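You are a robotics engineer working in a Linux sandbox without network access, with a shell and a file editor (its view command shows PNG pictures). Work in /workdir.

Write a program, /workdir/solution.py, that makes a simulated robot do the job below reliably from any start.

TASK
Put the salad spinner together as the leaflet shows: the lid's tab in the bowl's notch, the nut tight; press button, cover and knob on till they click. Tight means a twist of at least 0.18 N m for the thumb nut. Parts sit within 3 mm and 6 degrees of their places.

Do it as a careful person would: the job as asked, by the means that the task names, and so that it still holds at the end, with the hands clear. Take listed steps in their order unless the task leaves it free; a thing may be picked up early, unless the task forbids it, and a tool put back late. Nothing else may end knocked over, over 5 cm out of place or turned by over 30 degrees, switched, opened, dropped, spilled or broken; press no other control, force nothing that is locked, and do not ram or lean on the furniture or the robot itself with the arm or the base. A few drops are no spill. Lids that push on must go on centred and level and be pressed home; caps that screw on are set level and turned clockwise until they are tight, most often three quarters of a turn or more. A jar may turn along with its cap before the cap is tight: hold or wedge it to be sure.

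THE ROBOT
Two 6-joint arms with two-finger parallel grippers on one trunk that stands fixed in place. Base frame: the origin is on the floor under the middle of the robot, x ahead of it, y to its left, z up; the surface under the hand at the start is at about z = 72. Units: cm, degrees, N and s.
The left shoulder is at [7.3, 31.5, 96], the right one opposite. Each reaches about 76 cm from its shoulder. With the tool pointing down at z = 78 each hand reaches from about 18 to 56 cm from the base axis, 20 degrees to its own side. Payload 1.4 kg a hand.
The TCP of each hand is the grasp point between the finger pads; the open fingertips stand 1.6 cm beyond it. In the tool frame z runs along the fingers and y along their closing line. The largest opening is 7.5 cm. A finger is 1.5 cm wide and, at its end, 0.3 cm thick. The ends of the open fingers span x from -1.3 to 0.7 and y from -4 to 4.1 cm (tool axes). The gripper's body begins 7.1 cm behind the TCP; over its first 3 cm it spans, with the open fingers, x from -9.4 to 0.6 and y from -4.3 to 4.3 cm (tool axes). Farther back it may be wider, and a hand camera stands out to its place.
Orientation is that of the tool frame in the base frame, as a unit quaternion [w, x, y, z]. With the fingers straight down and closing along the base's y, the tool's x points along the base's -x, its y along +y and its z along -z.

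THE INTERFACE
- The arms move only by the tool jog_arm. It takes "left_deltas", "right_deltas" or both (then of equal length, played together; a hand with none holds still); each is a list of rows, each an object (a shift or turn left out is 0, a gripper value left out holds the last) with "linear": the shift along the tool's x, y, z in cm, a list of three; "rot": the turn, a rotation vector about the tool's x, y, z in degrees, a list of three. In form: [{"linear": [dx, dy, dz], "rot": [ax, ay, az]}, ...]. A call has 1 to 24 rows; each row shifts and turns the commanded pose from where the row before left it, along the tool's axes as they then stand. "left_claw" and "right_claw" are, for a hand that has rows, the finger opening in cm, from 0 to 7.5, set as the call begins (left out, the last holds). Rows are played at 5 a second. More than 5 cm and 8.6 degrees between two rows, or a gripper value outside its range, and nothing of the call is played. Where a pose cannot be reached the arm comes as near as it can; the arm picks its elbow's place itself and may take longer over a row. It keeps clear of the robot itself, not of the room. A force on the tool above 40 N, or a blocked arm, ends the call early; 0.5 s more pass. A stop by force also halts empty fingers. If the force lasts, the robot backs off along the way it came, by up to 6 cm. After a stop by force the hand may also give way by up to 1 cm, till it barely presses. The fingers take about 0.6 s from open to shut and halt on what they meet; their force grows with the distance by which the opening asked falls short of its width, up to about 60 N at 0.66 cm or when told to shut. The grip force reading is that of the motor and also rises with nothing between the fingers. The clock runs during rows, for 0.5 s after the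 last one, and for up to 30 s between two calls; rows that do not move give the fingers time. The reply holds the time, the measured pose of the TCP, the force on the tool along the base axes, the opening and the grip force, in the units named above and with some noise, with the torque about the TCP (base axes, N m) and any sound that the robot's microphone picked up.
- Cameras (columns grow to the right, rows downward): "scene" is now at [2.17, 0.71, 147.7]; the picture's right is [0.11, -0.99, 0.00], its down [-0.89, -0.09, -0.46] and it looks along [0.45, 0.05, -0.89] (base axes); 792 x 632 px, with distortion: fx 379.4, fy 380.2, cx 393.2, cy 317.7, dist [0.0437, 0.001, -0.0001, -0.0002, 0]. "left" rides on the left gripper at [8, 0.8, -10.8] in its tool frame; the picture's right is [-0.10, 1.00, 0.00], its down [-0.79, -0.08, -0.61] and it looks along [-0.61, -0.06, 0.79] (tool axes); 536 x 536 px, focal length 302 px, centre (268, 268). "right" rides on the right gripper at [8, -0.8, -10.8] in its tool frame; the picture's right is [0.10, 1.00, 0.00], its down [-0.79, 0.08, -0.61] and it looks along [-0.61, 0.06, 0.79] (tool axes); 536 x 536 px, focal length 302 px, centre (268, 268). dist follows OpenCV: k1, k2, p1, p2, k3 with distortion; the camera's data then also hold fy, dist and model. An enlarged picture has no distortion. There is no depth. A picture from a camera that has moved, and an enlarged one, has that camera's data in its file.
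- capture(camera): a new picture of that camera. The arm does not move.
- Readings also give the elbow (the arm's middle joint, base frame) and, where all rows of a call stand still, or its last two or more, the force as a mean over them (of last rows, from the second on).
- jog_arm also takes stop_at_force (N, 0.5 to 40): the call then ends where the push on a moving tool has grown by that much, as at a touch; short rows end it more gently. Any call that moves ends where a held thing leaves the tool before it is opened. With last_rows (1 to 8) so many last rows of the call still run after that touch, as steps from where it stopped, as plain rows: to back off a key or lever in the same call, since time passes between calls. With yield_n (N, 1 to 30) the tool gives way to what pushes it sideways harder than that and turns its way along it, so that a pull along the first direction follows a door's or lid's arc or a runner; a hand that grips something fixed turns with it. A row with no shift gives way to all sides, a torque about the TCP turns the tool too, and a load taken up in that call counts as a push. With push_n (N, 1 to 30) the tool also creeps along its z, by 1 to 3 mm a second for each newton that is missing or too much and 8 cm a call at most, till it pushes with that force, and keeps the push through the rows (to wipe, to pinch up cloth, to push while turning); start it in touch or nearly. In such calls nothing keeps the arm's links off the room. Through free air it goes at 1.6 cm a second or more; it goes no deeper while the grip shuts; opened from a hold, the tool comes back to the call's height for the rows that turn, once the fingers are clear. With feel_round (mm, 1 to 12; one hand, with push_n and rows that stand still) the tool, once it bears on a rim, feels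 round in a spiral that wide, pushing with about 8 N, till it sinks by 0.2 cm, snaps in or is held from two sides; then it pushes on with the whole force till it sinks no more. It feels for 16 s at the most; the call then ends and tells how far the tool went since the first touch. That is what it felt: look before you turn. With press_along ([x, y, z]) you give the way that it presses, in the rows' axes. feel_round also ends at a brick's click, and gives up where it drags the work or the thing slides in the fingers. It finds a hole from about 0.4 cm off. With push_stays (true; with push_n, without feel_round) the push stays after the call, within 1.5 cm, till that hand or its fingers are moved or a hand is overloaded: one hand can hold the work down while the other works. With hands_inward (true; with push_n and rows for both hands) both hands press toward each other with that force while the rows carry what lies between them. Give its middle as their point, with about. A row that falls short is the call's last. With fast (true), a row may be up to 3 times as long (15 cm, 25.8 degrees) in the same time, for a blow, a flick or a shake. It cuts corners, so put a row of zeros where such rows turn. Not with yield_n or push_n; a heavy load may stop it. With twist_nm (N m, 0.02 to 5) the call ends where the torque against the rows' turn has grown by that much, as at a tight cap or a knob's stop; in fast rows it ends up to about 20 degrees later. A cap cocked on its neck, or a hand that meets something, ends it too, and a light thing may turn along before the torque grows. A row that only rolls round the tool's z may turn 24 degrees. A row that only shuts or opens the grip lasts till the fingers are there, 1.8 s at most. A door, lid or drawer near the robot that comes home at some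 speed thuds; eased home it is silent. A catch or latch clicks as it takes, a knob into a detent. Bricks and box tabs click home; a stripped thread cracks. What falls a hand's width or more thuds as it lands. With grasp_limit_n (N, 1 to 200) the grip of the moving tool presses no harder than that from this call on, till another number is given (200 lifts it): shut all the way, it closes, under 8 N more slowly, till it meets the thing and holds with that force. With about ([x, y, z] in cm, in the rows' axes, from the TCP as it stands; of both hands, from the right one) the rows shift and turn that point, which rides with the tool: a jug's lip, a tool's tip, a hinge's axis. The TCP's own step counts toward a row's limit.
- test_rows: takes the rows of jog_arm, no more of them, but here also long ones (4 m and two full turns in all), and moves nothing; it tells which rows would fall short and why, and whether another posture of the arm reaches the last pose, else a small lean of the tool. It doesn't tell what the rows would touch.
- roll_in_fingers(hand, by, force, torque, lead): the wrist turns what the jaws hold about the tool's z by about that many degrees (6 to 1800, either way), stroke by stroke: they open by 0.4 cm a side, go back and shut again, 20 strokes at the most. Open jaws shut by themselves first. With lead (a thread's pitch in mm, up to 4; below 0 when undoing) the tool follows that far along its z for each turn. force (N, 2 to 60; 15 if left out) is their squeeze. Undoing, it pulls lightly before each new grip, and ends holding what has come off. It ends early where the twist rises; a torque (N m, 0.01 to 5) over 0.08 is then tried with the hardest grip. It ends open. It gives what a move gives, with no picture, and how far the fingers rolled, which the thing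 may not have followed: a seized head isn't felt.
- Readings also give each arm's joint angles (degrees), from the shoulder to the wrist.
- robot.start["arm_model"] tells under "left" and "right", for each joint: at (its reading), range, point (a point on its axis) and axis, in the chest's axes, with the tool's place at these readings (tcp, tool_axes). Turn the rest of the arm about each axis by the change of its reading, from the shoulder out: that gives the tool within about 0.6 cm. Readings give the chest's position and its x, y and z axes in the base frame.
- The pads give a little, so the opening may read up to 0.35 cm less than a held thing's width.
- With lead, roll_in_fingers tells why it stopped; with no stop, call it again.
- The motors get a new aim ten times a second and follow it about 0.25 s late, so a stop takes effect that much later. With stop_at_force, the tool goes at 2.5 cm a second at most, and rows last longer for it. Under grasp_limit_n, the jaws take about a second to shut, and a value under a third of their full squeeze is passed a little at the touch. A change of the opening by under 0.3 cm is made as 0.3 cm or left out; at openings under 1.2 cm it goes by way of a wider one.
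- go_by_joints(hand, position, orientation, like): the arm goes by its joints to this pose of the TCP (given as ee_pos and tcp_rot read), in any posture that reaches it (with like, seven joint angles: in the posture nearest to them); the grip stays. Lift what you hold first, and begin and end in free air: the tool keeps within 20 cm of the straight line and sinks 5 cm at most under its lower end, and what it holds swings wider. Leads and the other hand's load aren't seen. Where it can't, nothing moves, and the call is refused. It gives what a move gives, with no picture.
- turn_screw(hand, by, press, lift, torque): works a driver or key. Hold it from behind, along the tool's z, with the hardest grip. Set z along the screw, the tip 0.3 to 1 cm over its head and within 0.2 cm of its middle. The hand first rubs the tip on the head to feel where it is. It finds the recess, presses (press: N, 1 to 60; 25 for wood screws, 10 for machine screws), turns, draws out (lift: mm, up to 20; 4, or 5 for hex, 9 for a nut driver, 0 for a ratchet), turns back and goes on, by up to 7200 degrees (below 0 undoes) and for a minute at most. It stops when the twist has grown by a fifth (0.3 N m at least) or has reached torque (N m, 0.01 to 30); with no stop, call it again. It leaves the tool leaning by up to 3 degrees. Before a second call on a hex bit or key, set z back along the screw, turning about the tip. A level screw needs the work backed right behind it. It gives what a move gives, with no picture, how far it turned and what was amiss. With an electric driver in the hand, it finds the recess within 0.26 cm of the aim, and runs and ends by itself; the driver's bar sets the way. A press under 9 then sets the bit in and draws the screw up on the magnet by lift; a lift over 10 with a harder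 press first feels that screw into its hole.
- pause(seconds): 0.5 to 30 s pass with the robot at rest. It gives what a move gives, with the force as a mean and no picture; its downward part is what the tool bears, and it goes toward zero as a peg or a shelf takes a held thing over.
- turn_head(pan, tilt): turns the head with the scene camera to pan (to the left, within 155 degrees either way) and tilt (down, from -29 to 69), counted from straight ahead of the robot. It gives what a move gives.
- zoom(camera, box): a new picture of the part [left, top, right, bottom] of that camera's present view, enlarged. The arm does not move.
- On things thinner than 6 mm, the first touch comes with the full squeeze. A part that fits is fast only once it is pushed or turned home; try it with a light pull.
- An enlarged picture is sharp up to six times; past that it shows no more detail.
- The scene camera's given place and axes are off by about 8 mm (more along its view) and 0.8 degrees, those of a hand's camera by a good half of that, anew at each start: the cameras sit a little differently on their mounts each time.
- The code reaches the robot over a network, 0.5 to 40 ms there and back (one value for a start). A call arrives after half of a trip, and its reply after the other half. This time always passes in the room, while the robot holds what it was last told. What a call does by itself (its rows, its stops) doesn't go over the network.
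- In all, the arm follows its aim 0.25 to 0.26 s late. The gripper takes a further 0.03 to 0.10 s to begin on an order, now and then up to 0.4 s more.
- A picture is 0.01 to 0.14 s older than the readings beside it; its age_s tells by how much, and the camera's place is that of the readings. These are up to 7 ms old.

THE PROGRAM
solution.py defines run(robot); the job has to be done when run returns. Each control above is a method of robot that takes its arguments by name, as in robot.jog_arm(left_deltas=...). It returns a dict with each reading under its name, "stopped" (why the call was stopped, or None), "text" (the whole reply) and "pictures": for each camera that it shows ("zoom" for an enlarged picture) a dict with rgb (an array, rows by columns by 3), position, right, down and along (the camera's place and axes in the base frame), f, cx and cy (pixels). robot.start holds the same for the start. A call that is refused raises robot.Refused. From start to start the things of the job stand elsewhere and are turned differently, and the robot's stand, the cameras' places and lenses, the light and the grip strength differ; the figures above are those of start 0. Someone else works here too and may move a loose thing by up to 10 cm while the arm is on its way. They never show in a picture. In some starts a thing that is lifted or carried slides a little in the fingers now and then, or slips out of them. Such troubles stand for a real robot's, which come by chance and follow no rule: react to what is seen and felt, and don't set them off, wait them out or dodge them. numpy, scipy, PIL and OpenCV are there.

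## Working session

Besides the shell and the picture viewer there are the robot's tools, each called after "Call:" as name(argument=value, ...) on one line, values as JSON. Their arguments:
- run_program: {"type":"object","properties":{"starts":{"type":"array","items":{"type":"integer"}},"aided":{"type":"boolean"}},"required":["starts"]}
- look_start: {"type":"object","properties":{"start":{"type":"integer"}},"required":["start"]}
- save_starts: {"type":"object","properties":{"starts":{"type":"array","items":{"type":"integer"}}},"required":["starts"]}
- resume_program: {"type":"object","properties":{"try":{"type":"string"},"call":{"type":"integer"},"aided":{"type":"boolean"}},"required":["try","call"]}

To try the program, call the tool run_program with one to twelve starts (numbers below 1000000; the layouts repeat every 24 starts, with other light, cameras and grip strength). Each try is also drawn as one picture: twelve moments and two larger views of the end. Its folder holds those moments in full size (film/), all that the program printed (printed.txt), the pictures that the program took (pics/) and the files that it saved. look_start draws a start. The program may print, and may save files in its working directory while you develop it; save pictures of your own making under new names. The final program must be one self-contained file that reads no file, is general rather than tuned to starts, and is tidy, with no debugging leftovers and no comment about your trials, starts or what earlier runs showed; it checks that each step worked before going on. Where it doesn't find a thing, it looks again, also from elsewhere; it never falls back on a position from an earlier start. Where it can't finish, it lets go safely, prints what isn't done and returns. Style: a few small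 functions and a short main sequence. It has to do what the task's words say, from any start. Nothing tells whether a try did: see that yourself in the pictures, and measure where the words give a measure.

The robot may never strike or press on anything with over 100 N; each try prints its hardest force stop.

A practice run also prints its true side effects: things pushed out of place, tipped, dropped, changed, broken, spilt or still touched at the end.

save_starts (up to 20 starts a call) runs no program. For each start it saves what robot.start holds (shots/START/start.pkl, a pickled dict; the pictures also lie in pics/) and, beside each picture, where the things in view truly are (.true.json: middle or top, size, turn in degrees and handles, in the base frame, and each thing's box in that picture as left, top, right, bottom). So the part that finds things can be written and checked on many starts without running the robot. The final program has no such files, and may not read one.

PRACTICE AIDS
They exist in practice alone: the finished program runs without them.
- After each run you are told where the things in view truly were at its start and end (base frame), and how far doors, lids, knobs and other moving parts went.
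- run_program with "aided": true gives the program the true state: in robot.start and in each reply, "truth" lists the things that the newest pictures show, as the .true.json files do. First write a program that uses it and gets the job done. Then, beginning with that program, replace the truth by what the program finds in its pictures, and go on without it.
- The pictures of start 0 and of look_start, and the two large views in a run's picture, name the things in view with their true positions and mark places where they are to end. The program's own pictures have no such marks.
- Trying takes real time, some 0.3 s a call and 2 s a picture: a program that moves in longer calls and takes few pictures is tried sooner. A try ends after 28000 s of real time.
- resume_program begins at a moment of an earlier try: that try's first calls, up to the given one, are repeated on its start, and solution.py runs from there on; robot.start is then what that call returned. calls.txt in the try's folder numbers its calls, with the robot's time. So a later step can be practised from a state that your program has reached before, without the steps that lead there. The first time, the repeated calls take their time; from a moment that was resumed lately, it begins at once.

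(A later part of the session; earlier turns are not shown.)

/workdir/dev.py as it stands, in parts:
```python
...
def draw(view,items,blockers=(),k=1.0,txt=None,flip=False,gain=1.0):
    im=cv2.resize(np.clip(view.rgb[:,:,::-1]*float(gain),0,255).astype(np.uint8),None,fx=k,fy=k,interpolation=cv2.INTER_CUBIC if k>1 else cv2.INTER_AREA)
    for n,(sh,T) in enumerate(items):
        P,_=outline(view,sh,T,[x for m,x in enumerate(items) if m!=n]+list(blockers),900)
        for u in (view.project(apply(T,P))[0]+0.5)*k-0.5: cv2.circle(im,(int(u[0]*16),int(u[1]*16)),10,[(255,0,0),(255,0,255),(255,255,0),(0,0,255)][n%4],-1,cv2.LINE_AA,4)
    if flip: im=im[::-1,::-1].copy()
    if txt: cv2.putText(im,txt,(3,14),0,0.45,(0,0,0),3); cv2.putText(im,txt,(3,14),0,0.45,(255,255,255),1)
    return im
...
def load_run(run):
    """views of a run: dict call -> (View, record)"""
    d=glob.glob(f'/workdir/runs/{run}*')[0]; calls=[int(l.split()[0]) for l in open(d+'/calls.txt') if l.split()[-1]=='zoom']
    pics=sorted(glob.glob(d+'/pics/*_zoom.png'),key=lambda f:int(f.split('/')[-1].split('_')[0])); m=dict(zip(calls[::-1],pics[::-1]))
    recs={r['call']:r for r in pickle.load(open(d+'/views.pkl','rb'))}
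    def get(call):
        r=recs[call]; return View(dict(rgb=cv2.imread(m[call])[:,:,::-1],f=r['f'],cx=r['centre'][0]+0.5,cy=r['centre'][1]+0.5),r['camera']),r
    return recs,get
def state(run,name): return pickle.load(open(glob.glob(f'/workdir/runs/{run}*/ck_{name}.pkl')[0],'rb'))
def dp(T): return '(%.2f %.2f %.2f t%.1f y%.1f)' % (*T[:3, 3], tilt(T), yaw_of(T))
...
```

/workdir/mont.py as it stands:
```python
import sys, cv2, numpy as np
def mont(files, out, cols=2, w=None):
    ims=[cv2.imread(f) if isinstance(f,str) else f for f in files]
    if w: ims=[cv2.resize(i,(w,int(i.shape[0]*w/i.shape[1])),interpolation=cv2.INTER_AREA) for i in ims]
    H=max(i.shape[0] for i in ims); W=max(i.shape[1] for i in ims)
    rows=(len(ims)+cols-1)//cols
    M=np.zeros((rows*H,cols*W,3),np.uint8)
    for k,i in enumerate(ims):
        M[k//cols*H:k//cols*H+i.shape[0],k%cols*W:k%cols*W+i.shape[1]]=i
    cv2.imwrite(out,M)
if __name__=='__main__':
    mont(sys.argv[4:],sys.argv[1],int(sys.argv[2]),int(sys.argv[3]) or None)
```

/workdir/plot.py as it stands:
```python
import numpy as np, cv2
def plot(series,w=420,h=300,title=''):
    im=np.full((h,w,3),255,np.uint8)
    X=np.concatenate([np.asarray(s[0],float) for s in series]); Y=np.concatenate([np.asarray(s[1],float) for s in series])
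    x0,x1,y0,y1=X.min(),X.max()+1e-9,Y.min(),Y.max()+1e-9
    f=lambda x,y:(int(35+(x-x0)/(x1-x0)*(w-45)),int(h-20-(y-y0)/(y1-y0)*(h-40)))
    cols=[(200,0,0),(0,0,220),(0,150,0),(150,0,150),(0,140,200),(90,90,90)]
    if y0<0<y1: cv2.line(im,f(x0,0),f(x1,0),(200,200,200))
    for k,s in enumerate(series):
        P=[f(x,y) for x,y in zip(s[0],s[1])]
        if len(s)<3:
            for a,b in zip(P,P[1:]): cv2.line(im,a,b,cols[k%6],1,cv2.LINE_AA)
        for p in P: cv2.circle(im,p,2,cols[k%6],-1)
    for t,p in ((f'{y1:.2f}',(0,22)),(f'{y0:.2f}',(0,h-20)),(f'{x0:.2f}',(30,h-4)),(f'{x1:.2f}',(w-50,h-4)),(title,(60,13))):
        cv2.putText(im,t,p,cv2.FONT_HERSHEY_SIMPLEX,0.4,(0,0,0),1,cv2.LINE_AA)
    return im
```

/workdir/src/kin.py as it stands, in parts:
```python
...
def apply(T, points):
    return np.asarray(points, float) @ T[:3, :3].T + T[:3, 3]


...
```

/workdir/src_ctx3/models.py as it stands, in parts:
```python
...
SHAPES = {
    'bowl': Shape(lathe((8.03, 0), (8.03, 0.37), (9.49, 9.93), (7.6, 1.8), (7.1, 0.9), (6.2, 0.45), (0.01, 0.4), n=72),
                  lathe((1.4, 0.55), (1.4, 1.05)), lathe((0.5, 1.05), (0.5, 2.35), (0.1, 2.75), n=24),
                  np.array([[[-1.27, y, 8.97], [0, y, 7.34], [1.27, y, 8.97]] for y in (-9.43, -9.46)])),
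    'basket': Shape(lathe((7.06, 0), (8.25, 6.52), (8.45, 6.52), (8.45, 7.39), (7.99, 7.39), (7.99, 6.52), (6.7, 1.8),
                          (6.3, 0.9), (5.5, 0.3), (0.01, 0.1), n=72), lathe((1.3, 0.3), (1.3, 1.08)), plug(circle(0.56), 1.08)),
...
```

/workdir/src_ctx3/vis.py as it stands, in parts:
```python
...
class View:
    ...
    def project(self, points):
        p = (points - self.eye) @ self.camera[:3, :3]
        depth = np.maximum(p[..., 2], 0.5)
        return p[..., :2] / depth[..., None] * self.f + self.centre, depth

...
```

```bash
cd /workdir; cat src/debug.py build.py show.py dev.py src/exp_put.py; grep -v REPLY runs/027_start1/log.txt | head -150
```

```text
import pickle, time, base64, os, traceback
np.set_printoptions(precision=2, suppress=True, linewidth=220)
DBG = dict(level=LEVEL_VALUE, t=0.0, calls=0, views=[], moves=[], robot=None, t0=time.time(), stop=STOP_VALUE, log=open('log.txt', 'w'))


def dbg(*args, level=1):
    if level <= DBG['level']:
        print('%4d %4.0f' % (DBG['calls'], DBG['t']), *[('%.2f' % a if isinstance(a, float) else a) for a in args], flush=True, file=DBG['log'])


def dbg_pose(T):
    return '(%.2f %.2f %.2f t%.1f y%.1f)' % (*T[:3, 3], tilt(T), yaw_of(T))


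def dbg_reply(arm, reply):
    DBG['moves'].append(dict(call=DBG['calls'], side=arm.side, aim=inverse(arm.side, arm.aim), q=arm.q, load=arm.load and arm.load.name,
                             **{k[len(arm.side) + 1:]: v for k, v in reply.items() if k.startswith(arm.side + '_')}))


def dbg_view(name, view, items, blockers=()):
    small = view.rgb[:, :, ::-1].copy()
    for n, (sh, T) in enumerate(items):
        P, _ = outline(view, sh, T, [x for m, x in enumerate(items) if m != n] + list(blockers), 350)
        for u in view.project(apply(T, P))[0]:
            cv2.circle(small, (int(u[0] * 16), int(u[1] * 16)), 12, [(255, 0, 0), (255, 0, 255), (255, 255, 0), (0, 0, 255)][n % 4], -1, cv2.LINE_AA, 4)
    text = '%d %s' % (DBG['calls'], name)
    cv2.putText(small, text, (3, 18), 0, 0.6, (0, 0, 0), 3); cv2.putText(small, text, (3, 18), 0, 0.6, (255, 255, 255), 1)
    cv2.imwrite('v%04d_%s.jpg' % (DBG['calls'], name.split(':')[0].replace(' ', '_')), small, [1, 80])
    names = {id(s): n for n, s in SHAPES.items()}
    DBG['views'].append(dict(call=DBG['calls'], name=name, camera=view.camera, f=view.f, centre=view.centre, items=[(names.get(id(s)), T) for s, T in items],
                             blockers=[(names.get(id(s)), T) for s, T in blockers], arms=[(a.pose, a.opening, a.q) for a in DBG['job'].arms]))


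def dbg_truth(name=None):
    r = DBG['robot'].last
    for t in r.get('truth', []):
        if name and name in t['name']:
            dbg('   TRUTH', t['name'], t['centre'], t.get('tilt'), t.get('yaw'))


class DbgRobot:
    def __init__(self, robot, start=None):
        self._r, self.start, self.Refused, self.last = robot, start or robot.start, robot.Refused, robot.start

    def __getattr__(self, name):
        f = getattr(self._r, name)

        def call(**kw):
            DBG['calls'] += 1
            r = self.last = f(**kw)
            DBG['t'] = r.get('t', DBG['t'])
            known = ('t:', 'left_', 'right_', 'chest', 'head pan', 'truth')
            extra = [l[:200] for l in r['text'].splitlines() if l.strip() and not l.startswith(known) and not any(w in l for w in ('joints allow', 'stops so far', 'of its own'))]
            if extra:
                dbg('   REPLY', name, extra)
            return r
        return call


def dbg_checkpoint(job, name, move=None):
    start = dict(DBG['robot'].start)
    start['pictures'] = {k: {**v, 'rgb': v['rgb'].shape} for k, v in start['pictures'].items()}
    start.pop('truth', None); start.pop('arm_model', None); start['text'] = ''
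    simple = lambda o: {k: v for k, v in vars(o).items() if k not in ('robot', 'camera', 'reply') and isinstance(v, (np.ndarray, float, int, bool, str, type(None)))}
    state = dict(start=start, calls=DBG['calls'], head=(job.head.pose, job.head.camera.f, job.head.camera.centre, job.head.camera.size), arms=[simple(a) for a in job.arms],
                 parts={n: dict(pose=p.pose, placed=p.placed) for n, p in job.parts.items()}, name=name,
                 move=move and (move.arm.load.name, move.arm.side, move.grip, move.width, move.goal))
    pickle.dump(state, open('ck_%s.pkl' % name.replace(' ', '_'), 'wb'))
    dbg('== checkpoint', name, 'real %.0f' % (time.time() - DBG['t0']))
    if name.replace(' ', '_') == DBG['stop']:
        raise KeyboardInterrupt


def dbg_begin(job):
    DBG['job'] = job


def dbg_main(run_job):
    def run(robot):
        try:
            if RESUME_VALUE:
                state = pickle.loads(base64.b64decode(RESUME_VALUE))
                start = state['start']
                start['pictures'] = {k: {**v, 'rgb': np.zeros(v['rgb'], np.uint8)} for k, v in start['pictures'].items()}
                r = DBG['robot'] = DbgRobot(robot, start)
                DBG['calls'] = state['calls']
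                job = Job(r)
                job.head = Head.__new__(Head)
                job.head.camera = Camera(r, 'scene', start['pictures']['scene'])
                job.head.pose, job.head.camera.f, job.head.camera.centre, job.head.camera.size = state['head']
                for a, s in zip(job.arms, state['arms']):
                    vars(a).update(s)
                for n, s in state['parts'].items():
                    vars(job.parts[n]).update(s)
                DBG['job'] = job
                job.move = None
                if state.get('move'):
                    n, side, grip, width, goal = state['move']
                    arm = job.arms[side == 'right']
                    arm.load, job.move = job.parts[n], Move(0, arm, grip, width, goal)
                    if 'experiment' not in globals():
                        job.put(arm.load, job.move)
                        job.inspect(job.parts[n])
                        dbg_checkpoint(job, n)
                (experiment if 'experiment' in globals() else Job.assemble)(job)
            else:
                DBG['robot'] = DbgRobot(robot)
                run_job(DBG['robot'])
        except KeyboardInterrupt:
            print('stopped early')
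        except Exception:
            print(traceback.format_exc()[-500:])
        finally:
            pickle.dump(DBG['views'], open('views.pkl', 'wb'))
            pickle.dump(DBG['moves'], open('moves.pkl', 'wb'))
            print('real time %.0f s, cpu %.0f s, calls %d' % (time.time() - DBG['t0'], time.process_time(), DBG['calls']))
    return run


run = dbg_main(run)
"""python build.py [final] [level=N] [stop=NAME] [resume=RUN/ck_x.pkl] [exp=FILE]"""
import sys,re,base64,pickle,glob
opt=dict(a.split('=') if '=' in a else (a,1) for a in sys.argv[1:])
text=''.join(open(f'/workdir/src/{k}.py').read() for k in ('kin','vis','models','parts','survey','arm','plan','job'))
if 'final' in opt:
    text=''.join(l for l in text.splitlines(True) if not re.match(r'\s*dbg(_\w+)?\(',l))
    assert 'dbg' not in text
else:
    res=None
    if 'resume' in opt:
        run,name=opt['resume'].split('/'); f=glob.glob(f'/workdir/runs/{run}*/ck_{name}.pkl')[0]; raw=open(f,'rb').read(); res=base64.b64encode(raw).decode()
        print('resume try',f.split('/')[-2],'call',pickle.loads(raw)['calls'])
    if 'exp' in opt: text+='\n\n'+open(f'/workdir/src/{opt["exp"]}.py').read()
    text+='\n\nRESUME_VALUE = %r\n'%res+open('/workdir/src/debug.py').read().replace('LEVEL_VALUE',str(opt.get('level',1))).replace('STOP_VALUE',repr(opt.get('stop')))
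compile(text,'solution','exec'); open('/workdir/solution.py','w').write(text)
"""python show.py RUN pattern|from-to [cols] [size]: montage of annotated views"""
import sys,glob,cv2,re
from mont import mont
run=glob.glob(f'/workdir/runs/{sys.argv[1]}*')[0]; fs=[]
for pat in sys.argv[2].split(','):
    m=re.fullmatch(r'(\d+)(?:-(\d+))?',pat)
    fs+=[f for f in sorted(glob.glob(run+'/v*.jpg')) if (int(m[1])<=int(f.split('/')[-1][1:5])<=int(m[2] or m[1]) if m else pat in f.split('/')[-1])]
cols=int(sys.argv[3]) if len(sys.argv)>3 else 4; size=int(sys.argv[4]) if len(sys.argv)>4 else 400
n=cols*(1600//size) if len(sys.argv)<6 else int(sys.argv[5])
if len(fs)>n: fs=[fs[round(i*(len(fs)-1)/(n-1))] for i in range(n)]
ims=[cv2.imread(f) for f in fs]; ims=[cv2.resize(i,None,fx=size/i.shape[1],fy=size/i.shape[1],interpolation=cv2.INTER_AREA) for i in ims]
ims=[cv2.copyMakeBorder(i,0,size-i.shape[0],0,0,0) for i in ims]
mont(ims,'/workdir/v/a.png',cols); print(len(fs))
import pickle,sys,glob,json,time,os
_src=lambda *n:exec(compile(''.join(open(f'/workdir/src/{k}.py').read() for k in n),'src','exec'),globals())
_src('kin','vis')
from mont import mont
from plot import plot
np.set_printoptions(precision=2,suppress=True,linewidth=200)
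def draw(view,items,blockers=(),k=1.0,txt=None,flip=False,gain=1.0):
    im=cv2.resize(np.clip(view.rgb[:,:,::-1]*float(gain),0,255).astype(np.uint8),None,fx=k,fy=k,interpolation=cv2.INTER_CUBIC if k>1 else cv2.INTER_AREA)
    for n,(sh,T) in enumerate(items):
        P,_=outline(view,sh,T,[x for m,x in enumerate(items) if m!=n]+list(blockers),900)
        for u in (view.project(apply(T,P))[0]+0.5)*k-0.5: cv2.circle(im,(int(u[0]*16),int(u[1]*16)),10,[(255,0,0),(255,0,255),(255,255,0),(0,0,255)][n%4],-1,cv2.LINE_AA,4)
    if flip: im=im[::-1,::-1].copy()
    if txt: cv2.putText(im,txt,(3,14),0,0.45,(0,0,0),3); cv2.putText(im,txt,(3,14),0,0.45,(255,255,255),1)
    return im
def surveys(): return {int(f.split('start')[1].split('/')[0]):pickle.load(open(f,'rb')) for f in sorted(glob.glob('/workdir/runs/01[012]_start*/log.pkl'))}

NAMES={'bowl':'spinner bowl','basket':'spinner basket','drive plate':'drive plate','lid':'spinner lid','bush':'bearing bush','small gear':'small gear','large gear':'large gear','button':'brake button','cover':'gear cover','crank':'crank arm','nut':'thumb nut','knob':'crank knob'}
ORI={'crank':(-2.6,0,-1.3),'lid':(0,0.2,-2.25),'drive plate':(0,0,-1.55)}
def true_poses(n,t):
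    o=pose(ORI.get(n,(0,0,-t['size'][2]/2))); y=t.get('yaw',-90)
    if not t.get('tilt'): return [pose(t['centre'])@turn(z=y)@o]
    out=[]
    for a in range(0,360,15):
        R=turn(z=a)@turn(y=t['tilt']); b=np.arange(0,360,2.0)
        e=[abs(wrap(np.degrees(np.arctan2(*(R@turn(z=k))[1::-1,0]))-y)) for k in b]
        out.append(pose(t['centre'])@R@turn(z=b[np.argmin(e)])@o)
    return out
def load_run(run):
    """views of a run: dict call -> (View, record)"""
    d=glob.glob(f'/workdir/runs/{run}*')[0]; calls=[int(l.split()[0]) for l in open(d+'/calls.txt') if l.split()[-1]=='zoom']
    pics=sorted(glob.glob(d+'/pics/*_zoom.png'),key=lambda f:int(f.split('/')[-1].split('_')[0])); m=dict(zip(calls[::-1],pics[::-1]))
    recs={r['call']:r for r in pickle.load(open(d+'/views.pkl','rb'))}
    def get(call):
        r=recs[call]; return View(dict(rgb=cv2.imread(m[call])[:,:,::-1],f=r['f'],cx=r['centre'][0]+0.5,cy=r['centre'][1]+0.5),r['camera']),r
    return recs,get
def state(run,name): return pickle.load(open(glob.glob(f'/workdir/runs/{run}*/ck_{name}.pkl')[0],'rb'))
def dp(T): return '(%.2f %.2f %.2f t%.1f y%.1f)' % (*T[:3, 3], tilt(T), yaw_of(T))
_src('models','parts','survey','arm','plan')
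def experiment(job):
    move = job.move; arm = move.arm; part = arm.load
    job.travel(arm, job.over(move, part.gates[0][0] + 1.5))
    job.watch(move, wide=True)
    rng = np.random.default_rng(0)
    for k in range(12):
        c = DBG['calls']
        ok = job.enter(move, *part.gates[0])
        print(ok, DBG['calls'] - c, end=' ')
        arm.slide(job.over(move, part.gates[0][0] + 1.0), arm.held[:3, 3], free=False)
        arm.go(nudged(arm.pose, rng.normal(0, 1, 6) * [.3, .3, .1, 1, 1, 1], arm.pose[:3, 3]))
 290  335   lid 0.80 [-0.07 -0.16  0.04  0.04  0.02 -0.49]
 290  335   held 0.65 [-0.01  0.   -0.    0.37  0.37  0.12]
 291  336       step [ 0.    0.74  0.   -1.27 -0.94 -0.54] went [ 0.09  0.93 -0.03 -1.6  -1.1  -0.5 ] lag [-0.09  1.34  0.02 -1.42 -0.74 -0.84]
 292  336   lid 0.68 [ 0.04  0.03  0.02 -0.08  0.07 -0.01]
 292  336   held 0.81 [ 0.01 -0.   -0.   -0.23 -0.18 -0.15]
 292  336   mate 0.44 [-0.   -0.01  0.    0.   -0.   -1.83]
 292  336   align [ 0.09 -0.01  0.08 -0.8   0.1   1.58]
 293  337       step [ 0.    0.    0.    0.25  0.   -0.19] went [ 0.01 -0.03  0.02  0.18 -0.1  -0.2 ] lag [-0.01 -0.4  -0.02  1.17  0.14 -0.81]
 294  337   lid 0.68 [ 0.02  0.05  0.05  0.02 -0.05  0.01]
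 294  337   held 0.83 [ 0.   -0.   -0.   -0.04 -0.01 -0.06]
 294  337   mate 0.49 [ 0.   -0.    0.    0.   -0.   -0.59]
 294  337   align [ 0.02 -0.06  0.02 -0.86  0.28  1.89]
 295  338       step [ 0.    0.    0.    0.    0.   -0.84] went [-0.02 -0.01 -0.01 -0.01 -0.01 -1.  ] lag [ 0.02 -0.42  0.   -0.22  0.05 -0.66]
 296  338   lid 0.67 [ 0.   -0.02  0.02  0.03 -0.04 -0.02]
 296  338   held 0.82 [ 0.   -0.   -0.   -0.03  0.01 -0.05]
 296  338   mate 0.44 [-0.   -0.   -0.    0.   -0.   -0.64]
 296  338   align [ 0.04  0.02  0.01 -0.44  0.23  1.62]
 297  339       step [ 0.    0.    0.    0.   -0.46 -1.52] went [ 0.06  0.01 -0.01 -0.01 -0.61 -1.4 ] lag [-0.06 -0.44 -0.   -0.21 -0.66 -0.86]
 298  339   lid 0.70 [ 0.02  0.02 -0.01 -0.07  0.02  0.04]
 298  339   held 0.82 [ 0.   -0.   -0.   -0.    0.    0.01]
 298  339   mate 0.50 [-0.01 -0.   -0.    0.   -0.   -0.83]
 298  339   align [ 0.05 -0.02  0.02 -0.19  0.18  0.98]
 299  340       peck 0.32 lag [ 0.04  1.59  0.   -0.24  0.06  0.21]
 300  341       peck 0.52 lag [ 0.04  1.69 -0.01 -0.25  0.06  0.2 ]
 301  342       peck 1.03 lag [ 0.03  1.47 -0.03 -0.26  0.06  0.21]
 302  342   lid 0.66 [-0.02  0.01 -0.08  0.05  0.04  0.02]
 302  342   held 0.84 [-0.    0.   -0.    0.04  0.    0.08]
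 302  342   mate 0.24 [ 0.    0.   -0.   -0.   -0.   -0.06]
 302  342   PECK small gear 1.55 to [-0.16 -0.03  0.97 -0.04  0.15  0.9 ]
 303  343       step [ 0.   -0.87  0.    0.23  0.   -0.27] went [ 0.02 -0.75  0.07  0.09 -0.02 -0.49] lag [-0.02 -2.45 -0.07  1.28  0.1  -0.58]
 304  344       step [ 0.   -1.02  0.    0.28  0.    0.  ] went [ 0.   -0.74 -0.04  0.93  0.    0.  ] lag [-0.   -2.59  0.03  0.48  0.08  0.  ]
 307  346       step [ 0.    0.28  0.   -0.63  0.   -0.46] went [ 0.02  0.27 -0.09 -0.48 -0.09 -0.5 ] lag [-0.02  1.49  0.01 -1.52  0.13 -0.76]
 308  346   lid 0.70 [-0.06 -0.12 -0.01  0.07  0.   -0.08]
 308  346   held 0.83 [ 0.   -0.   -0.   -0.03 -0.01 -0.02]
 308  346   mate 0.41 [-0.01 -0.   -0.    0.   -0.   -0.27]
 308  346   align [-0.07  0.15  0.26  0.48 -0.21  0.78]
 309  347       step [ 0.    0.2   0.    0.   -0.6  -0.59] went [ 0.07  0.13  0.   -0.11 -0.71 -0.8 ] lag [-0.07  1.56 -0.08 -0.05 -0.72 -0.57]
 310  347   lid 0.68 [ 0.    0.03 -0.01 -0.05  0.04 -0.03]
 310  347   held 0.83 [ 0.   -0.   -0.   -0.   -0.   -0.03]
 310  347   mate 0.36 [-0.   -0.   -0.   -0.    0.   -0.44]
 310  347   align [-0.01  0.02  0.16  0.34 -0.25  0.24]
 311  348       peck 0.58 lag [-0.05  1.48 -0.09 -0.17  0.15  0.07]
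 312  349       peck 0.60 lag [-0.02  1.75 -0.1  -0.17  0.16  0.06]
 313  349       peck 1.14 lag [-0.02  1.49 -0.09 -0.18  0.06  0.06]
 314  349   lid 0.66 [ 0.01  0.06 -0.02  0.   -0.03  0.05]
 314  349   held 0.82 [-0.    0.   -0.    0.01  0.01  0.03]
 314  349   mate 0.24 [-0.01 -0.   -0.    0.   -0.    0.35]
 314  349   PECK small gear 1.55 to [-0.21 -0.02  0.94  0.34 -0.11 -0.12]
 315  351       step [ 0.   -0.88  0.    0.19  0.    0.  ] went [ 0.09 -0.49  0.04  0.14 -0.1   0.  ] lag [-0.09 -2.72 -0.12  1.17  0.17  0.06]
 316  351       step [ 0.   -1.21  0.    0.    0.    0.41] went [-0.08 -1.33 -0.01  0.3   0.11  0.3 ] lag [ 0.08 -2.19 -0.07 -0.47 -0.04  0.92]
 319  354       step [ 0.    0.36  0.    0.22 -1.07  0.  ] went [-0.08  0.22 -0.01 -0.12 -1.09  0.1 ] lag [ 0.08  1.65 -0.15  1.45 -0.81 -0.07]
 320  354   lid 0.71 [ 0.02  0.04  0.   -0.11  0.04  0.07]
 320  354   held 0.83 [ 0.   -0.    0.   -0.01 -0.01 -0.05]
 320  354   mate 0.39 [-0.01 -0.01  0.    0.   -0.   -0.47]
 320  354   align [ 0.1  -0.11  0.39 -1.44 -1.39 -0.04]
 321  355       step [ 0.    0.36  0.    0.28  0.   -1.27] went [-0.02  0.47  0.02  0.84 -0.11 -1.  ] lag [ 0.02  1.48 -0.19  0.85  0.15 -1.01]
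 322  355   lid 0.67 [-0.02  0.02  0.    0.07  0.   -0.03]
 322  355   held 0.82 [ 0.   -0.   -0.   -0.   -0.03  0.01]
 322  355   mate 0.44 [-0.    0.   -0.    0.   -0.    0.01]
 322  355   align [-0.21 -0.09 -0.2  -1.08 -0.19 -0.93]
 323  356       step [ 0.    0.    0.   -0.59  0.45  0.72] went [ 0.01  0.01 -0.05 -0.25  0.5   0.5 ] lag [-0.01 -0.38 -0.12 -1.61  0.85  1.02]
 324  356   lid 0.67 [ 0.09  0.03  0.06  0.04 -0.16  0.1 ]
 324  356   held 0.82 [ 0.   -0.   -0.   -0.01  0.01 -0.  ]
 324  356   mate 0.44 [-0.    0.   -0.    0.    0.   -0.13]
 324  356   align [-0.14 -0.03 -0.21 -1.03 -0.33 -0.21]
 325  357       step [ 0.    0.    0.   -0.43  0.   -0.28] went [-0.04 -0.05  0.05 -0.97  0.09 -0.1 ] lag [ 0.04 -0.32 -0.21 -0.89 -0.06 -1.06]
 326  357   lid 0.72 [-0.05 -0.05  0.02 -0.01 -0.01 -0.  ]
 326  357   held 0.82 [-0.    0.    0.    0.01 -0.    0.03]
 326  357   mate 0.42 [-0.    0.01 -0.   -0.    0.   -0.43]
 326  357   align [ 0.25  0.04 -0.06 -0.9  -1.28  0.17]
 327  358       step [0.   0.   0.   0.54 0.   0.38] went [ 0.03  0.01 -0.05  0.79 -0.09  0.5 ] lag [-0.03 -0.38 -0.11  0.88  0.12  0.79]
 328  358   lid 0.67 [-0.02 -0.   -0.   -0.06  0.08  0.02]
 328  358   held 0.83 [-0.   -0.    0.   -0.02  0.01 -0.04]
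 328  358   mate 0.34 [-0.   -0.   -0.    0.   -0.    0.06]
 328  358   align [-0.02  0.   -0.16 -1.16 -0.53  0.47]
 329  359       peck 0.27 lag [-0.02  1.68 -0.17 -0.27  0.02 -0.26]
 330  360       peck 0.69 lag [ 0.02  1.49 -0.14 -0.14 -0.07 -0.26]
 331  360   lid 0.66 [-0.08  0.08 -0.1   0.01  0.02  0.08]
 331  360   held 0.83 [-0.    0.    0.    0.01  0.01 -0.  ]
 331  360   mate 0.34 [ 0.    0.   -0.   -0.   -0.    0.33]
 331  360   PECK small gear 1.55 to [-0.12 -0.04  1.14 -1.17 -0.87  0.27]
 332  361       step [ 0.   -1.58  0.    0.51  0.   -0.57] went [-0.02 -1.47  0.05  0.33 -0.01 -0.5 ] lag [ 0.02 -2.4  -0.21  1.18  0.03 -1.03]
 335  363       step [ 0.    0.49  0.   -1.61  1.06 -0.22] went [ 0.08  0.41  0.24 -1.27  0.89 -0.4 ] lag [-0.08  1.55 -0.37 -1.64  1.05 -0.7 ]
 336  363   lid 0.69 [ 0.02 -0.02 -0.01  0.13 -0.09  0.02]
 336  363   held 0.82 [ 0.   -0.    0.   -0.   -0.   -0.02]
 336  363   mate 0.47 [-0.   -0.    0.   -0.   -0.   -0.56]
 336  363   align [-0.32  0.06  0.07 -0.69 -2.09  0.35]
 337  364       step [ 0.    0.24  0.   -0.83  0.    0.68] went [ 0.    0.31 -0.02 -0.93  0.3   0.5 ] lag [-0.    1.45 -0.11 -1.38 -0.25  1.01]
 338  364   lid 0.71 [-0.05 -0.08  0.   -0.15  0.11  0.06]
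 338  364   held 0.82 [ 0.   -0.   -0.   -0.01 -0.01  0.02]
 338  364   mate 0.45 [-0.   -0.   -0.   -0.    0.   -0.65]
 338  364   align [ 0.06  0.21 -0.05 -0.56 -2.75  1.54]
 339  365       step [ 0.    0.    0.    0.   -0.93 -1.11] went [-0.   -0.02  0.05 -0.04 -0.7  -0.8 ] lag [ 0.   -0.36 -0.18 -0.15 -1.09 -1.1 ]
 340  365   lid 0.72 [-0.02 -0.03  0.11 -0.08 -0.02 -0.02]
 340  365   held 0.82 [ 0.   -0.   -0.   -0.01  0.   -0.  ]
 340  365   mate 0.46 [-0.    0.   -0.   -0.    0.   -0.31]
 340  365   align [ 0.09  0.08 -0.16 -0.69 -2.74  0.82]
 341  366       step [0.   0.   0.   0.   0.   0.83] went [-0.   -0.02 -0.    0.01 -0.    0.8 ] lag [ 0.   -0.36 -0.13 -0.19 -0.    0.94]
 342  366   lid 0.71 [ 0.04  0.05 -0.    0.06 -0.07  0.  ]
 342  366   held 0.83 [ 0.   -0.    0.    0.    0.01  0.01]
 342  366   mate 0.48 [-0.   -0.01  0.    0.   -0.   -0.31]
 342  366   align [ 0.06 -0.04 -0.14 -1.21 -2.65  1.81]
 343  368       step [ 0.    0.    0.    0.    0.   -0.61] went [ 0.05  0.04 -0.09  0.09  0.01 -0.6 ] lag [-0.05 -0.42 -0.04 -0.27 -0.02 -0.95]
 344  368   lid 0.68 [ 0.03  0.05 -0.01  0.05 -0.02  0.01]
 344  368   held 0.83 [ 0.   -0.   -0.    0.01 -0.02 -0.02]
 344  368   mate 0.52 [-0.   -0.    0.   -0.   -0.   -0.51]
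 344  368   align [ 0.07  0.01 -0.13 -0.94 -2.68  1.84]
 345  369       step [ 0.    0.    0.    0.   -0.46 -1.7 ] went [ 0.06 -0.01  0.03 -0.07 -0.51 -1.8 ] lag [-0.06 -0.37 -0.16 -0.12 -0.93 -0.85]
 346  369   lid 0.71 [-0.01 -0.    0.01 -0.07  0.04 -0.  ]
 346  369   held 0.81 [ 0.   -0.   -0.   -0.    0.    0.03]
 346  369   mate 0.47 [ 0.   -0.01  0.    0.    0.   -1.58]
 346  369   align [ 0.1   0.06 -0.13 -0.42 -2.87  1.72]
 347  370       step [ 0.    0.    0.    0.21 -0.58 -1.57] went [-0.02  0.01 -0.04  0.36 -0.71 -1.6 ] lag [ 0.02 -0.39 -0.09  0.91 -0.82 -0.87]
 348  370   lid 0.69 [-0.01  0.01 -0.01  0.03  0.02 -0.02]
 348  370   held 0.82 [ 0.    0.   -0.    0.01 -0.03  0.04]
 348  370   mate 0.45 [-0.   -0.01  0.    0.    0.   -0.89]
 348  370   align [ 0.01 -0.05 -0.16 -0.21 -2.73  0.92]
 349  371       step [ 0.    0.    0.    0.    0.   -0.63] went [ 0.06 -0.02  0.02  0.13 -0.08 -0.8 ] lag [-0.06 -0.36 -0.16 -0.35  0.12 -0.71]
 350  371   lid 0.69 [ 0.04  0.05  0.01 -0.03 -0.02  0.05]
 350  371   held 0.82 [-0.   -0.    0.   -0.03 -0.   -0.03]
 350  371   mate 0.40 [ 0.   -0.01  0.    0.    0.   -0.54]
 350  371   align [-0.06 -0.   -0.18  0.11 -2.66  0.73]
 351  372       peck 0.21 lag [ 0.03  1.65 -0.13 -0.21 -0.05 -0.04]
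 352  373       peck 0.31 lag [ 0.02  1.84 -0.13 -0.21 -0.05 -0.03]
 353  373       peck 0.60 lag [ 0.05  1.76 -0.11  0.11 -0.04  0.06]
 354  374       peck 0.63 lag [ 0.08  2.01 -0.08  0.11 -0.06 -0.03]
 355  374   lid 0.69 [-0.04 -0.09 -0.1   0.09  0.11 -0.07]
 355  374   held 0.80 [ 0.01 -0.01 -0.   -0.92 -1.18  0.02]
 355  374   mate 0.23 [ 0.    0.01 -0.   -0.    0.   -0.6 ]
 355  374   PECK small gear 1.55 to [-0.08  0.03  1.19 -0.14 -5.01  1.48]
 356  375       step [ 0.    1.51 -6.68  7.31 -0.42 -1.24] went [ 0.02  1.68 -6.94  6.22 -0.52 -1.19] lag [-0.02  1.34 -0.89  2.07 -0.79 -0.84]
 359  378       step [ 0.    0.68  0.   -0.41 -0.97  0.5 ] went [ 0.03  0.34 -0.08 -0.6  -0.72  0.41] lag [-0.03  1.87 -0.06 -1.09 -1.14  0.96]
 360  378   lid 0.71 [-0.04 -0.08  0.08  0.03 -0.03 -0.06]
 360  378   held 0.82 [ 0.   -0.    0.   -0.14 -0.09  0.  ]
 360  378   mate 0.39 [ 0.01 -0.    0.   -0.    0.   -0.52]
 360  378   align [ 0.07  0.2   0.51  0.57 -2.5   0.86]
 361  379       step [ 0.    0.62  0.    0.   -0.62  0.  ] went [ 0.07  0.81  0.01  0.01 -0.88  0.1 ] lag [-0.07  1.51 -0.15 -0.08 -0.76 -0.04]
 362  379   lid 0.67 [-0.01  0.04 -0.04 -0.03  0.06 -0.03]
 362  379   held 0.83 [ 0.    0.   -0.    0.04 -0.03  0.03]
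 362  379   mate 0.47 [ 0.   -0.01  0.    0.    0.   -0.16]
 362  379   align [ 0.06 -0.05 -0.21 -0.14 -1.71  0.79]
 363  380       step [ 0.    0.    0.    0.    0.   -0.64] went [-0.02  0.    0.01  0.01  0.09 -0.5 ] lag [ 0.02 -0.36 -0.15 -0.08 -0.03 -0.94]
 364  380   lid 0.68 [ 0.03  0.02  0.08  0.05 -0.09 -0.03]
 364  380   held 0.82 [ 0.   -0.   -0.   -0.01  0.    0.01]
 364  380   mate 0.46 [-0.  -0.   0.   0.   0.  -0.5]
 364  380   align [ 0.07 -0.02 -0.31  0.08 -1.68  0.94]
 365  381       step [ 0.   -0.35  0.    0.2   0.   -0.34] went [ 0.1  -0.32  0.08  0.29  0.   -0.5 ] lag [-0.1  -2.34 -0.22  0.95  0.06 -0.71]
 366  381   lid 0.69 [ 0.04  0.08  0.08 -0.05 -0.07  0.06]
 366  381   held 0.83 [ 0.   -0.   -0.    0.01 -0.01  0.01]
 366  381   mate 0.53 [-0.   -0.   -0.   -0.    0.   -0.49]
```

```bash
cd /workdir; python show.py 027 292,298,302,310,314,328,331,350,355,400,450,480 4 400; grep PECK runs/027_start1/log.txt; grep -c mate runs/027_start1/log.txt; grep mate runs/027_start1/log.txt | awk '{s+=$NF; } END {print s}'
```

```text
11
 302  342   PECK small gear 1.55 to [-0.16 -0.03  0.97 -0.04  0.15  0.9 ]
 314  349   PECK small gear 1.55 to [-0.21 -0.02  0.94  0.34 -0.11 -0.12]
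 331  360   PECK small gear 1.55 to [-0.12 -0.04  1.14 -1.17 -0.87  0.27]
 355  374   PECK small gear 1.55 to [-0.08  0.03  1.19 -0.14 -5.01  1.48]
 372  385   PECK small gear 1.55 to [ 0.11  0.03  1.23  0.35 -2.76  0.93]
 395  400   PECK small gear 1.55 to [ 0.22  0.02  1.24  0.76 -3.8  -0.38]
 425  418   PECK small gear 1.55 to [ 0.26  0.02  1.26  1.59 -4.11 -1.01]
 443  430   PECK small gear 1.55 to [ 0.28  0.02  1.26  3.26 -2.92  0.01]
 463  442   PECK small gear 1.55 to [-0.07  0.03  1.3   2.19 -0.59 -0.19]
 484  455   PECK small gear 1.55 to [ 0.24 -0.    1.26  0.28 -1.02  0.44]
 507  470   PECK small gear 1.55 to [ 0.27  0.    1.25  0.01 -2.39  1.4 ]
 524  481   PECK small gear 1.55 to [ 0.26  0.01  1.25  0.54 -2.07  0.25]
74
-15.7
```

View /workdir/v/a.png

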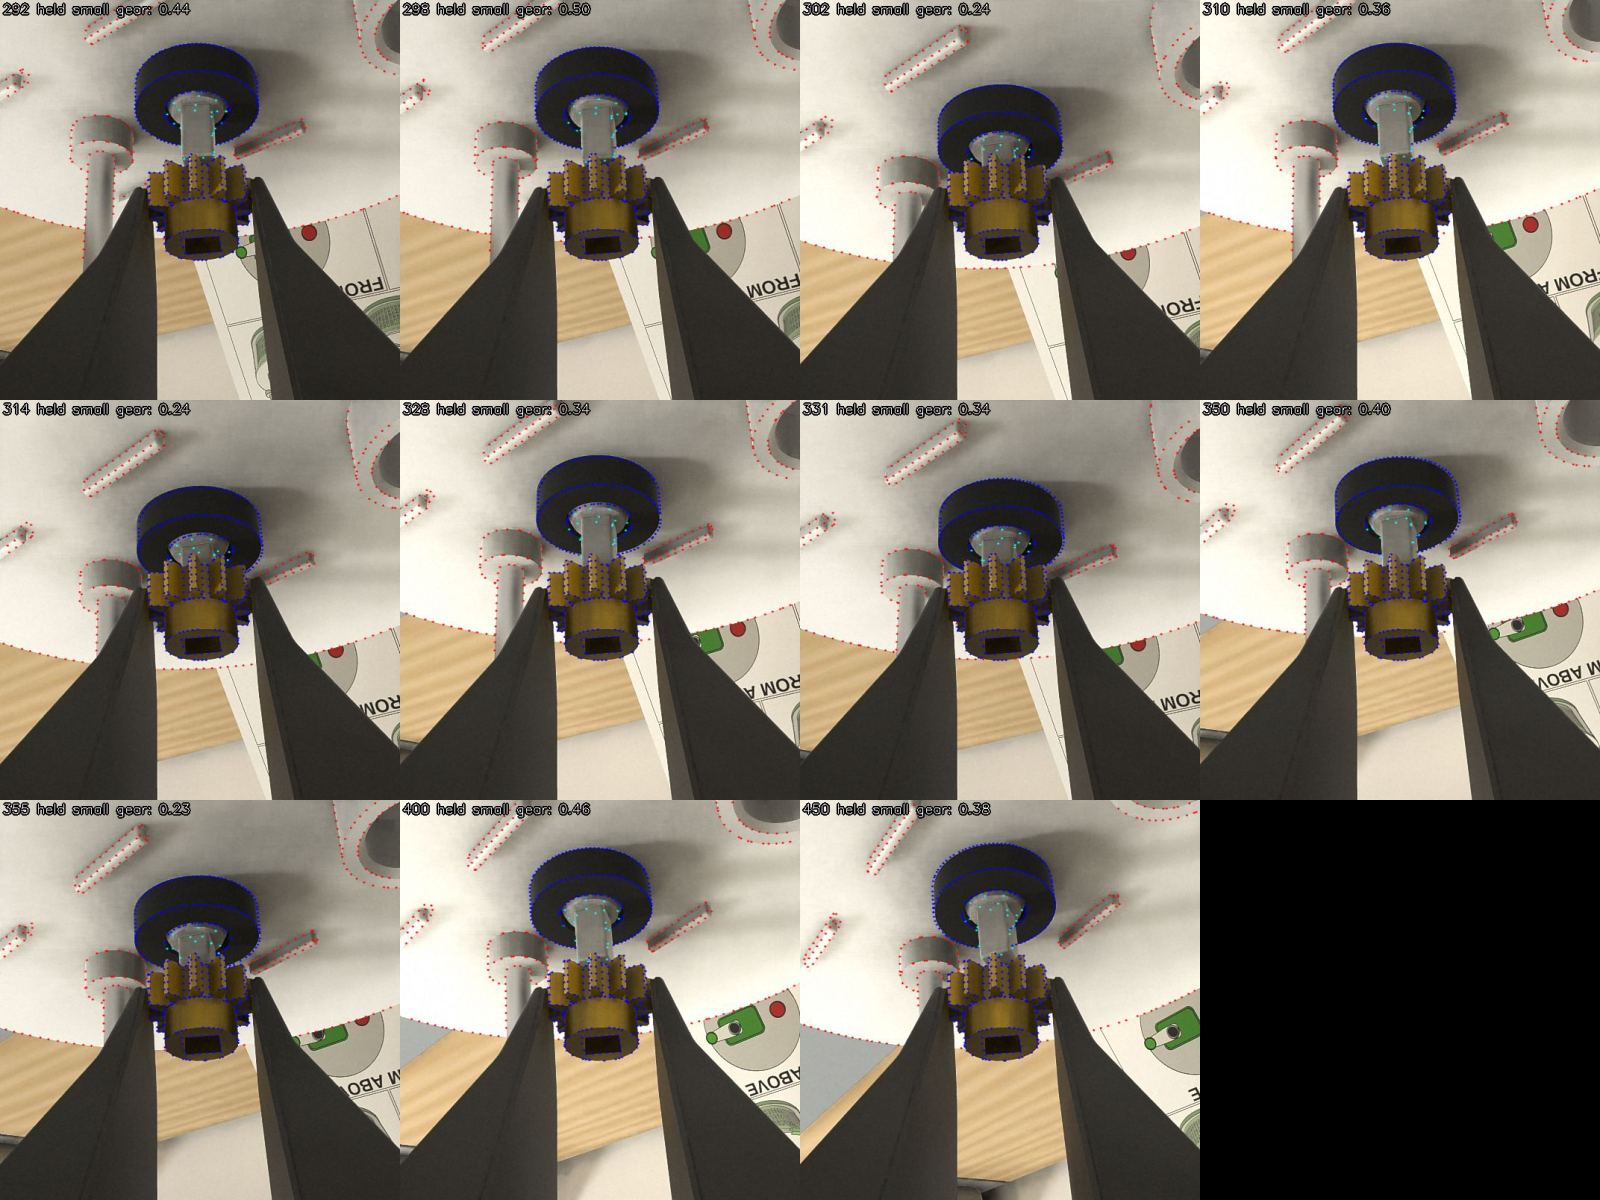

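```bash
cd /workdir; cat > an20.py <<'E'
from dev import *
recs,get=load_run('027')
st=state('017','held_small_gear'); print(dp(st['parts']['drive plate']['pose']), dp(st['parts']['lid']['pose']))
ims=[]
for c in (290,292,302,372,425,443):
    v,r=get(c); it=[(SHAPES[n],T) for n,T in r['items']]
    g=r['items'][0][1]; uv=v.project(apply(g,[[0,0,-0.5]]))[0][0]; print(c,[(n,dp(T)) for n,T in r['items'] if n in('small gear','drive plate')])
    k=2.6 if c!=290 else 8
    im=draw(v,[],k=k,gain=1.2); u,w=(uv*k).astype(int); ims.append(im[max(w-260,0):w+260,max(u-260,0):u+260][::-1,::-1])
mont(ims,'v/a.png',3)
E
python an20.py; grep -n "peck" runs/027_start1/log.txt | sed -n 13,50p | cut -c1-100
```

```text
(54.36 2.86 80.73 t0.0 y60.0) (54.36 2.86 82.30 t0.0 y-90.0)
290 [('small gear', '(54.13 3.28 85.79 t0.1 y-29.2)'), ('drive plate', '(54.36 2.86 80.73 t0.0 y60.0)')]
292 [('small gear', '(54.44 2.80 85.16 t1.3 y-30.3)'), ('drive plate', '(54.35 2.85 80.73 t0.0 y58.1)')]
302 [('small gear', '(54.19 2.90 84.15 t0.2 y-33.1)'), ('drive plate', '(54.34 2.85 80.73 t0.0 y56.0)')]
372 [('small gear', '(54.42 2.78 84.41 t2.8 y-41.6)'), ('drive plate', '(54.31 2.81 80.73 t0.0 y47.5)')]
425 [('small gear', '(54.54 2.73 84.43 t4.4 y-46.8)'), ('drive plate', '(54.31 2.84 80.73 t0.0 y44.2)')]
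443 [('small gear', '(54.56 2.71 84.44 t4.4 y-47.7)'), ('drive plate', '(54.31 2.83 80.73 t0.0 y42.3)')]
152: 367  382       peck 0.22 lag [ 0.01  1.69 -0.01 -0.16  0.07  0.06]
153: 368  383       peck 0.52 lag [-0.03  1.7  -0.03 -0.19  0.06  0.07]
154: 369  384       peck 0.60 lag [ 0.07  1.91 -0.05 -0.11  0.05  0.06]
155: 370  384       peck 0.61 lag [ 0.02  2.16 -0.02 -0.    0.07  0.06]
156: 371  385       peck 0.71 lag [ 0.02  2.25 -0.   -0.82  0.07  0.06]
192: 388  395       peck 0.31 lag [-0.01  1.84 -0.18 -0.38  0.03 -0.01]
193: 389  396       peck 0.75 lag [ 0.07  1.65 -0.15 -0.36 -0.05 -0.02]
194: 390  397       peck 0.76 lag [-0.    1.93 -0.21 -0.11  0.03 -0.01]
195: 391  398       peck 0.80 lag [ 0.05  2.14 -0.19  0.11 -0.05 -0.01]
196: 392  398       peck 0.88 lag [ 0.04  2.23 -0.14 -0.88 -0.06 -0.02]
197: 393  399       peck 0.89 lag [ 0.01  2.43 -0.1  -1.19  0.03 -0.01]
198: 394  400       peck 0.91 lag [ 0.01  2.71 -0.12 -1.44  0.03 -0.01]
250: 418  414       peck 0.29 lag [ 0.03  1.72 -0.14  0.23  0.04  0.03]
251: 419  414       peck 0.68 lag [ 0.03  1.59 -0.09  0.19  0.04  0.03]
252: 420  415       peck 0.71 lag [ 0.01  1.84 -0.11  0.25  0.03  0.03]
253: 421  416       peck 0.73 lag [ 0.01  2.13 -0.11  0.26  0.03  0.03]
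254: 422  417       peck 0.77 lag [ 0.07  2.24 -0.07 -1.05  0.02 -0.06]
255: 423  417       peck 0.77 lag [ 0.07  2.52 -0.07 -1.67  0.02 -0.06]
256: 424  418       peck 0.78 lag [ 0.06  2.81 -0.1  -1.84  0.02 -0.06]
282: 437  426       peck 0.31 lag [-0.02  1.86 -0.25  0.06  0.15 -0.01]
283: 438  427       peck 0.60 lag [-0.02  1.85 -0.25  0.07  0.15 -0.01]
284: 439  428       peck 0.62 lag [-0.    2.12 -0.24  0.09  0.15 -0.01]
285: 440  428       peck 0.69 lag [-0.02  2.33 -0.26  0.27  0.15 -0.01]
286: 441  429       peck 0.68 lag [ 0.01  2.5  -0.21 -0.92  0.16 -0.02]
287: 442  430       peck 0.71 lag [-0.02  2.69 -0.07 -1.59  0.15 -0.01]
323: 459  440       peck 0.34 lag [ 0.07  1.8  -0.21 -0.02  0.07  0.04]
324: 460  440       peck 0.87 lag [ 0.03  1.49 -0.15 -0.05  0.06  0.04]
325: 461  441       peck 0.87 lag [ 0.03  1.82 -0.2  -0.01  0.06  0.04]
326: 462  442       peck 0.90 lag [ 0.04  2.07 -0.19  0.07  0.06  0.04]
357: 477  451       peck 0.29 lag [ 0.06  1.53 -0.14 -0.   -0.07 -0.09]
358: 478  451       peck 0.44 lag [ 0.04  1.67 -0.12 -0.   -0.07 -0.09]
359: 479  452       peck 0.51 lag [ 0.06  1.93 -0.17 -0.03 -0.07 -0.09]
360: 480  453       peck 0.67 lag [ 0.05  1.94 -0.13 -0.79 -0.07 -0.09]
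361: 481  454       peck 0.64 lag [ 0.06  2.23 -0.14 -1.03 -0.07 -0.09]
362: 482  454       peck 0.66 lag [ 0.04  2.49 -0.13 -1.34 -0.07 -0.09]
363: 483  455       peck 0.67 lag [ 0.03  2.77 -0.12 -1.57 -0.08 -0.08]
399: 500  465       peck 0.51 lag [ 0.06  1.59 -0.24 -0.18 -0.   -0.02]
400: 501  466       peck 0.72 lag [ 0.01  1.67 -0.25 -0.19  0.02 -0.02]
```

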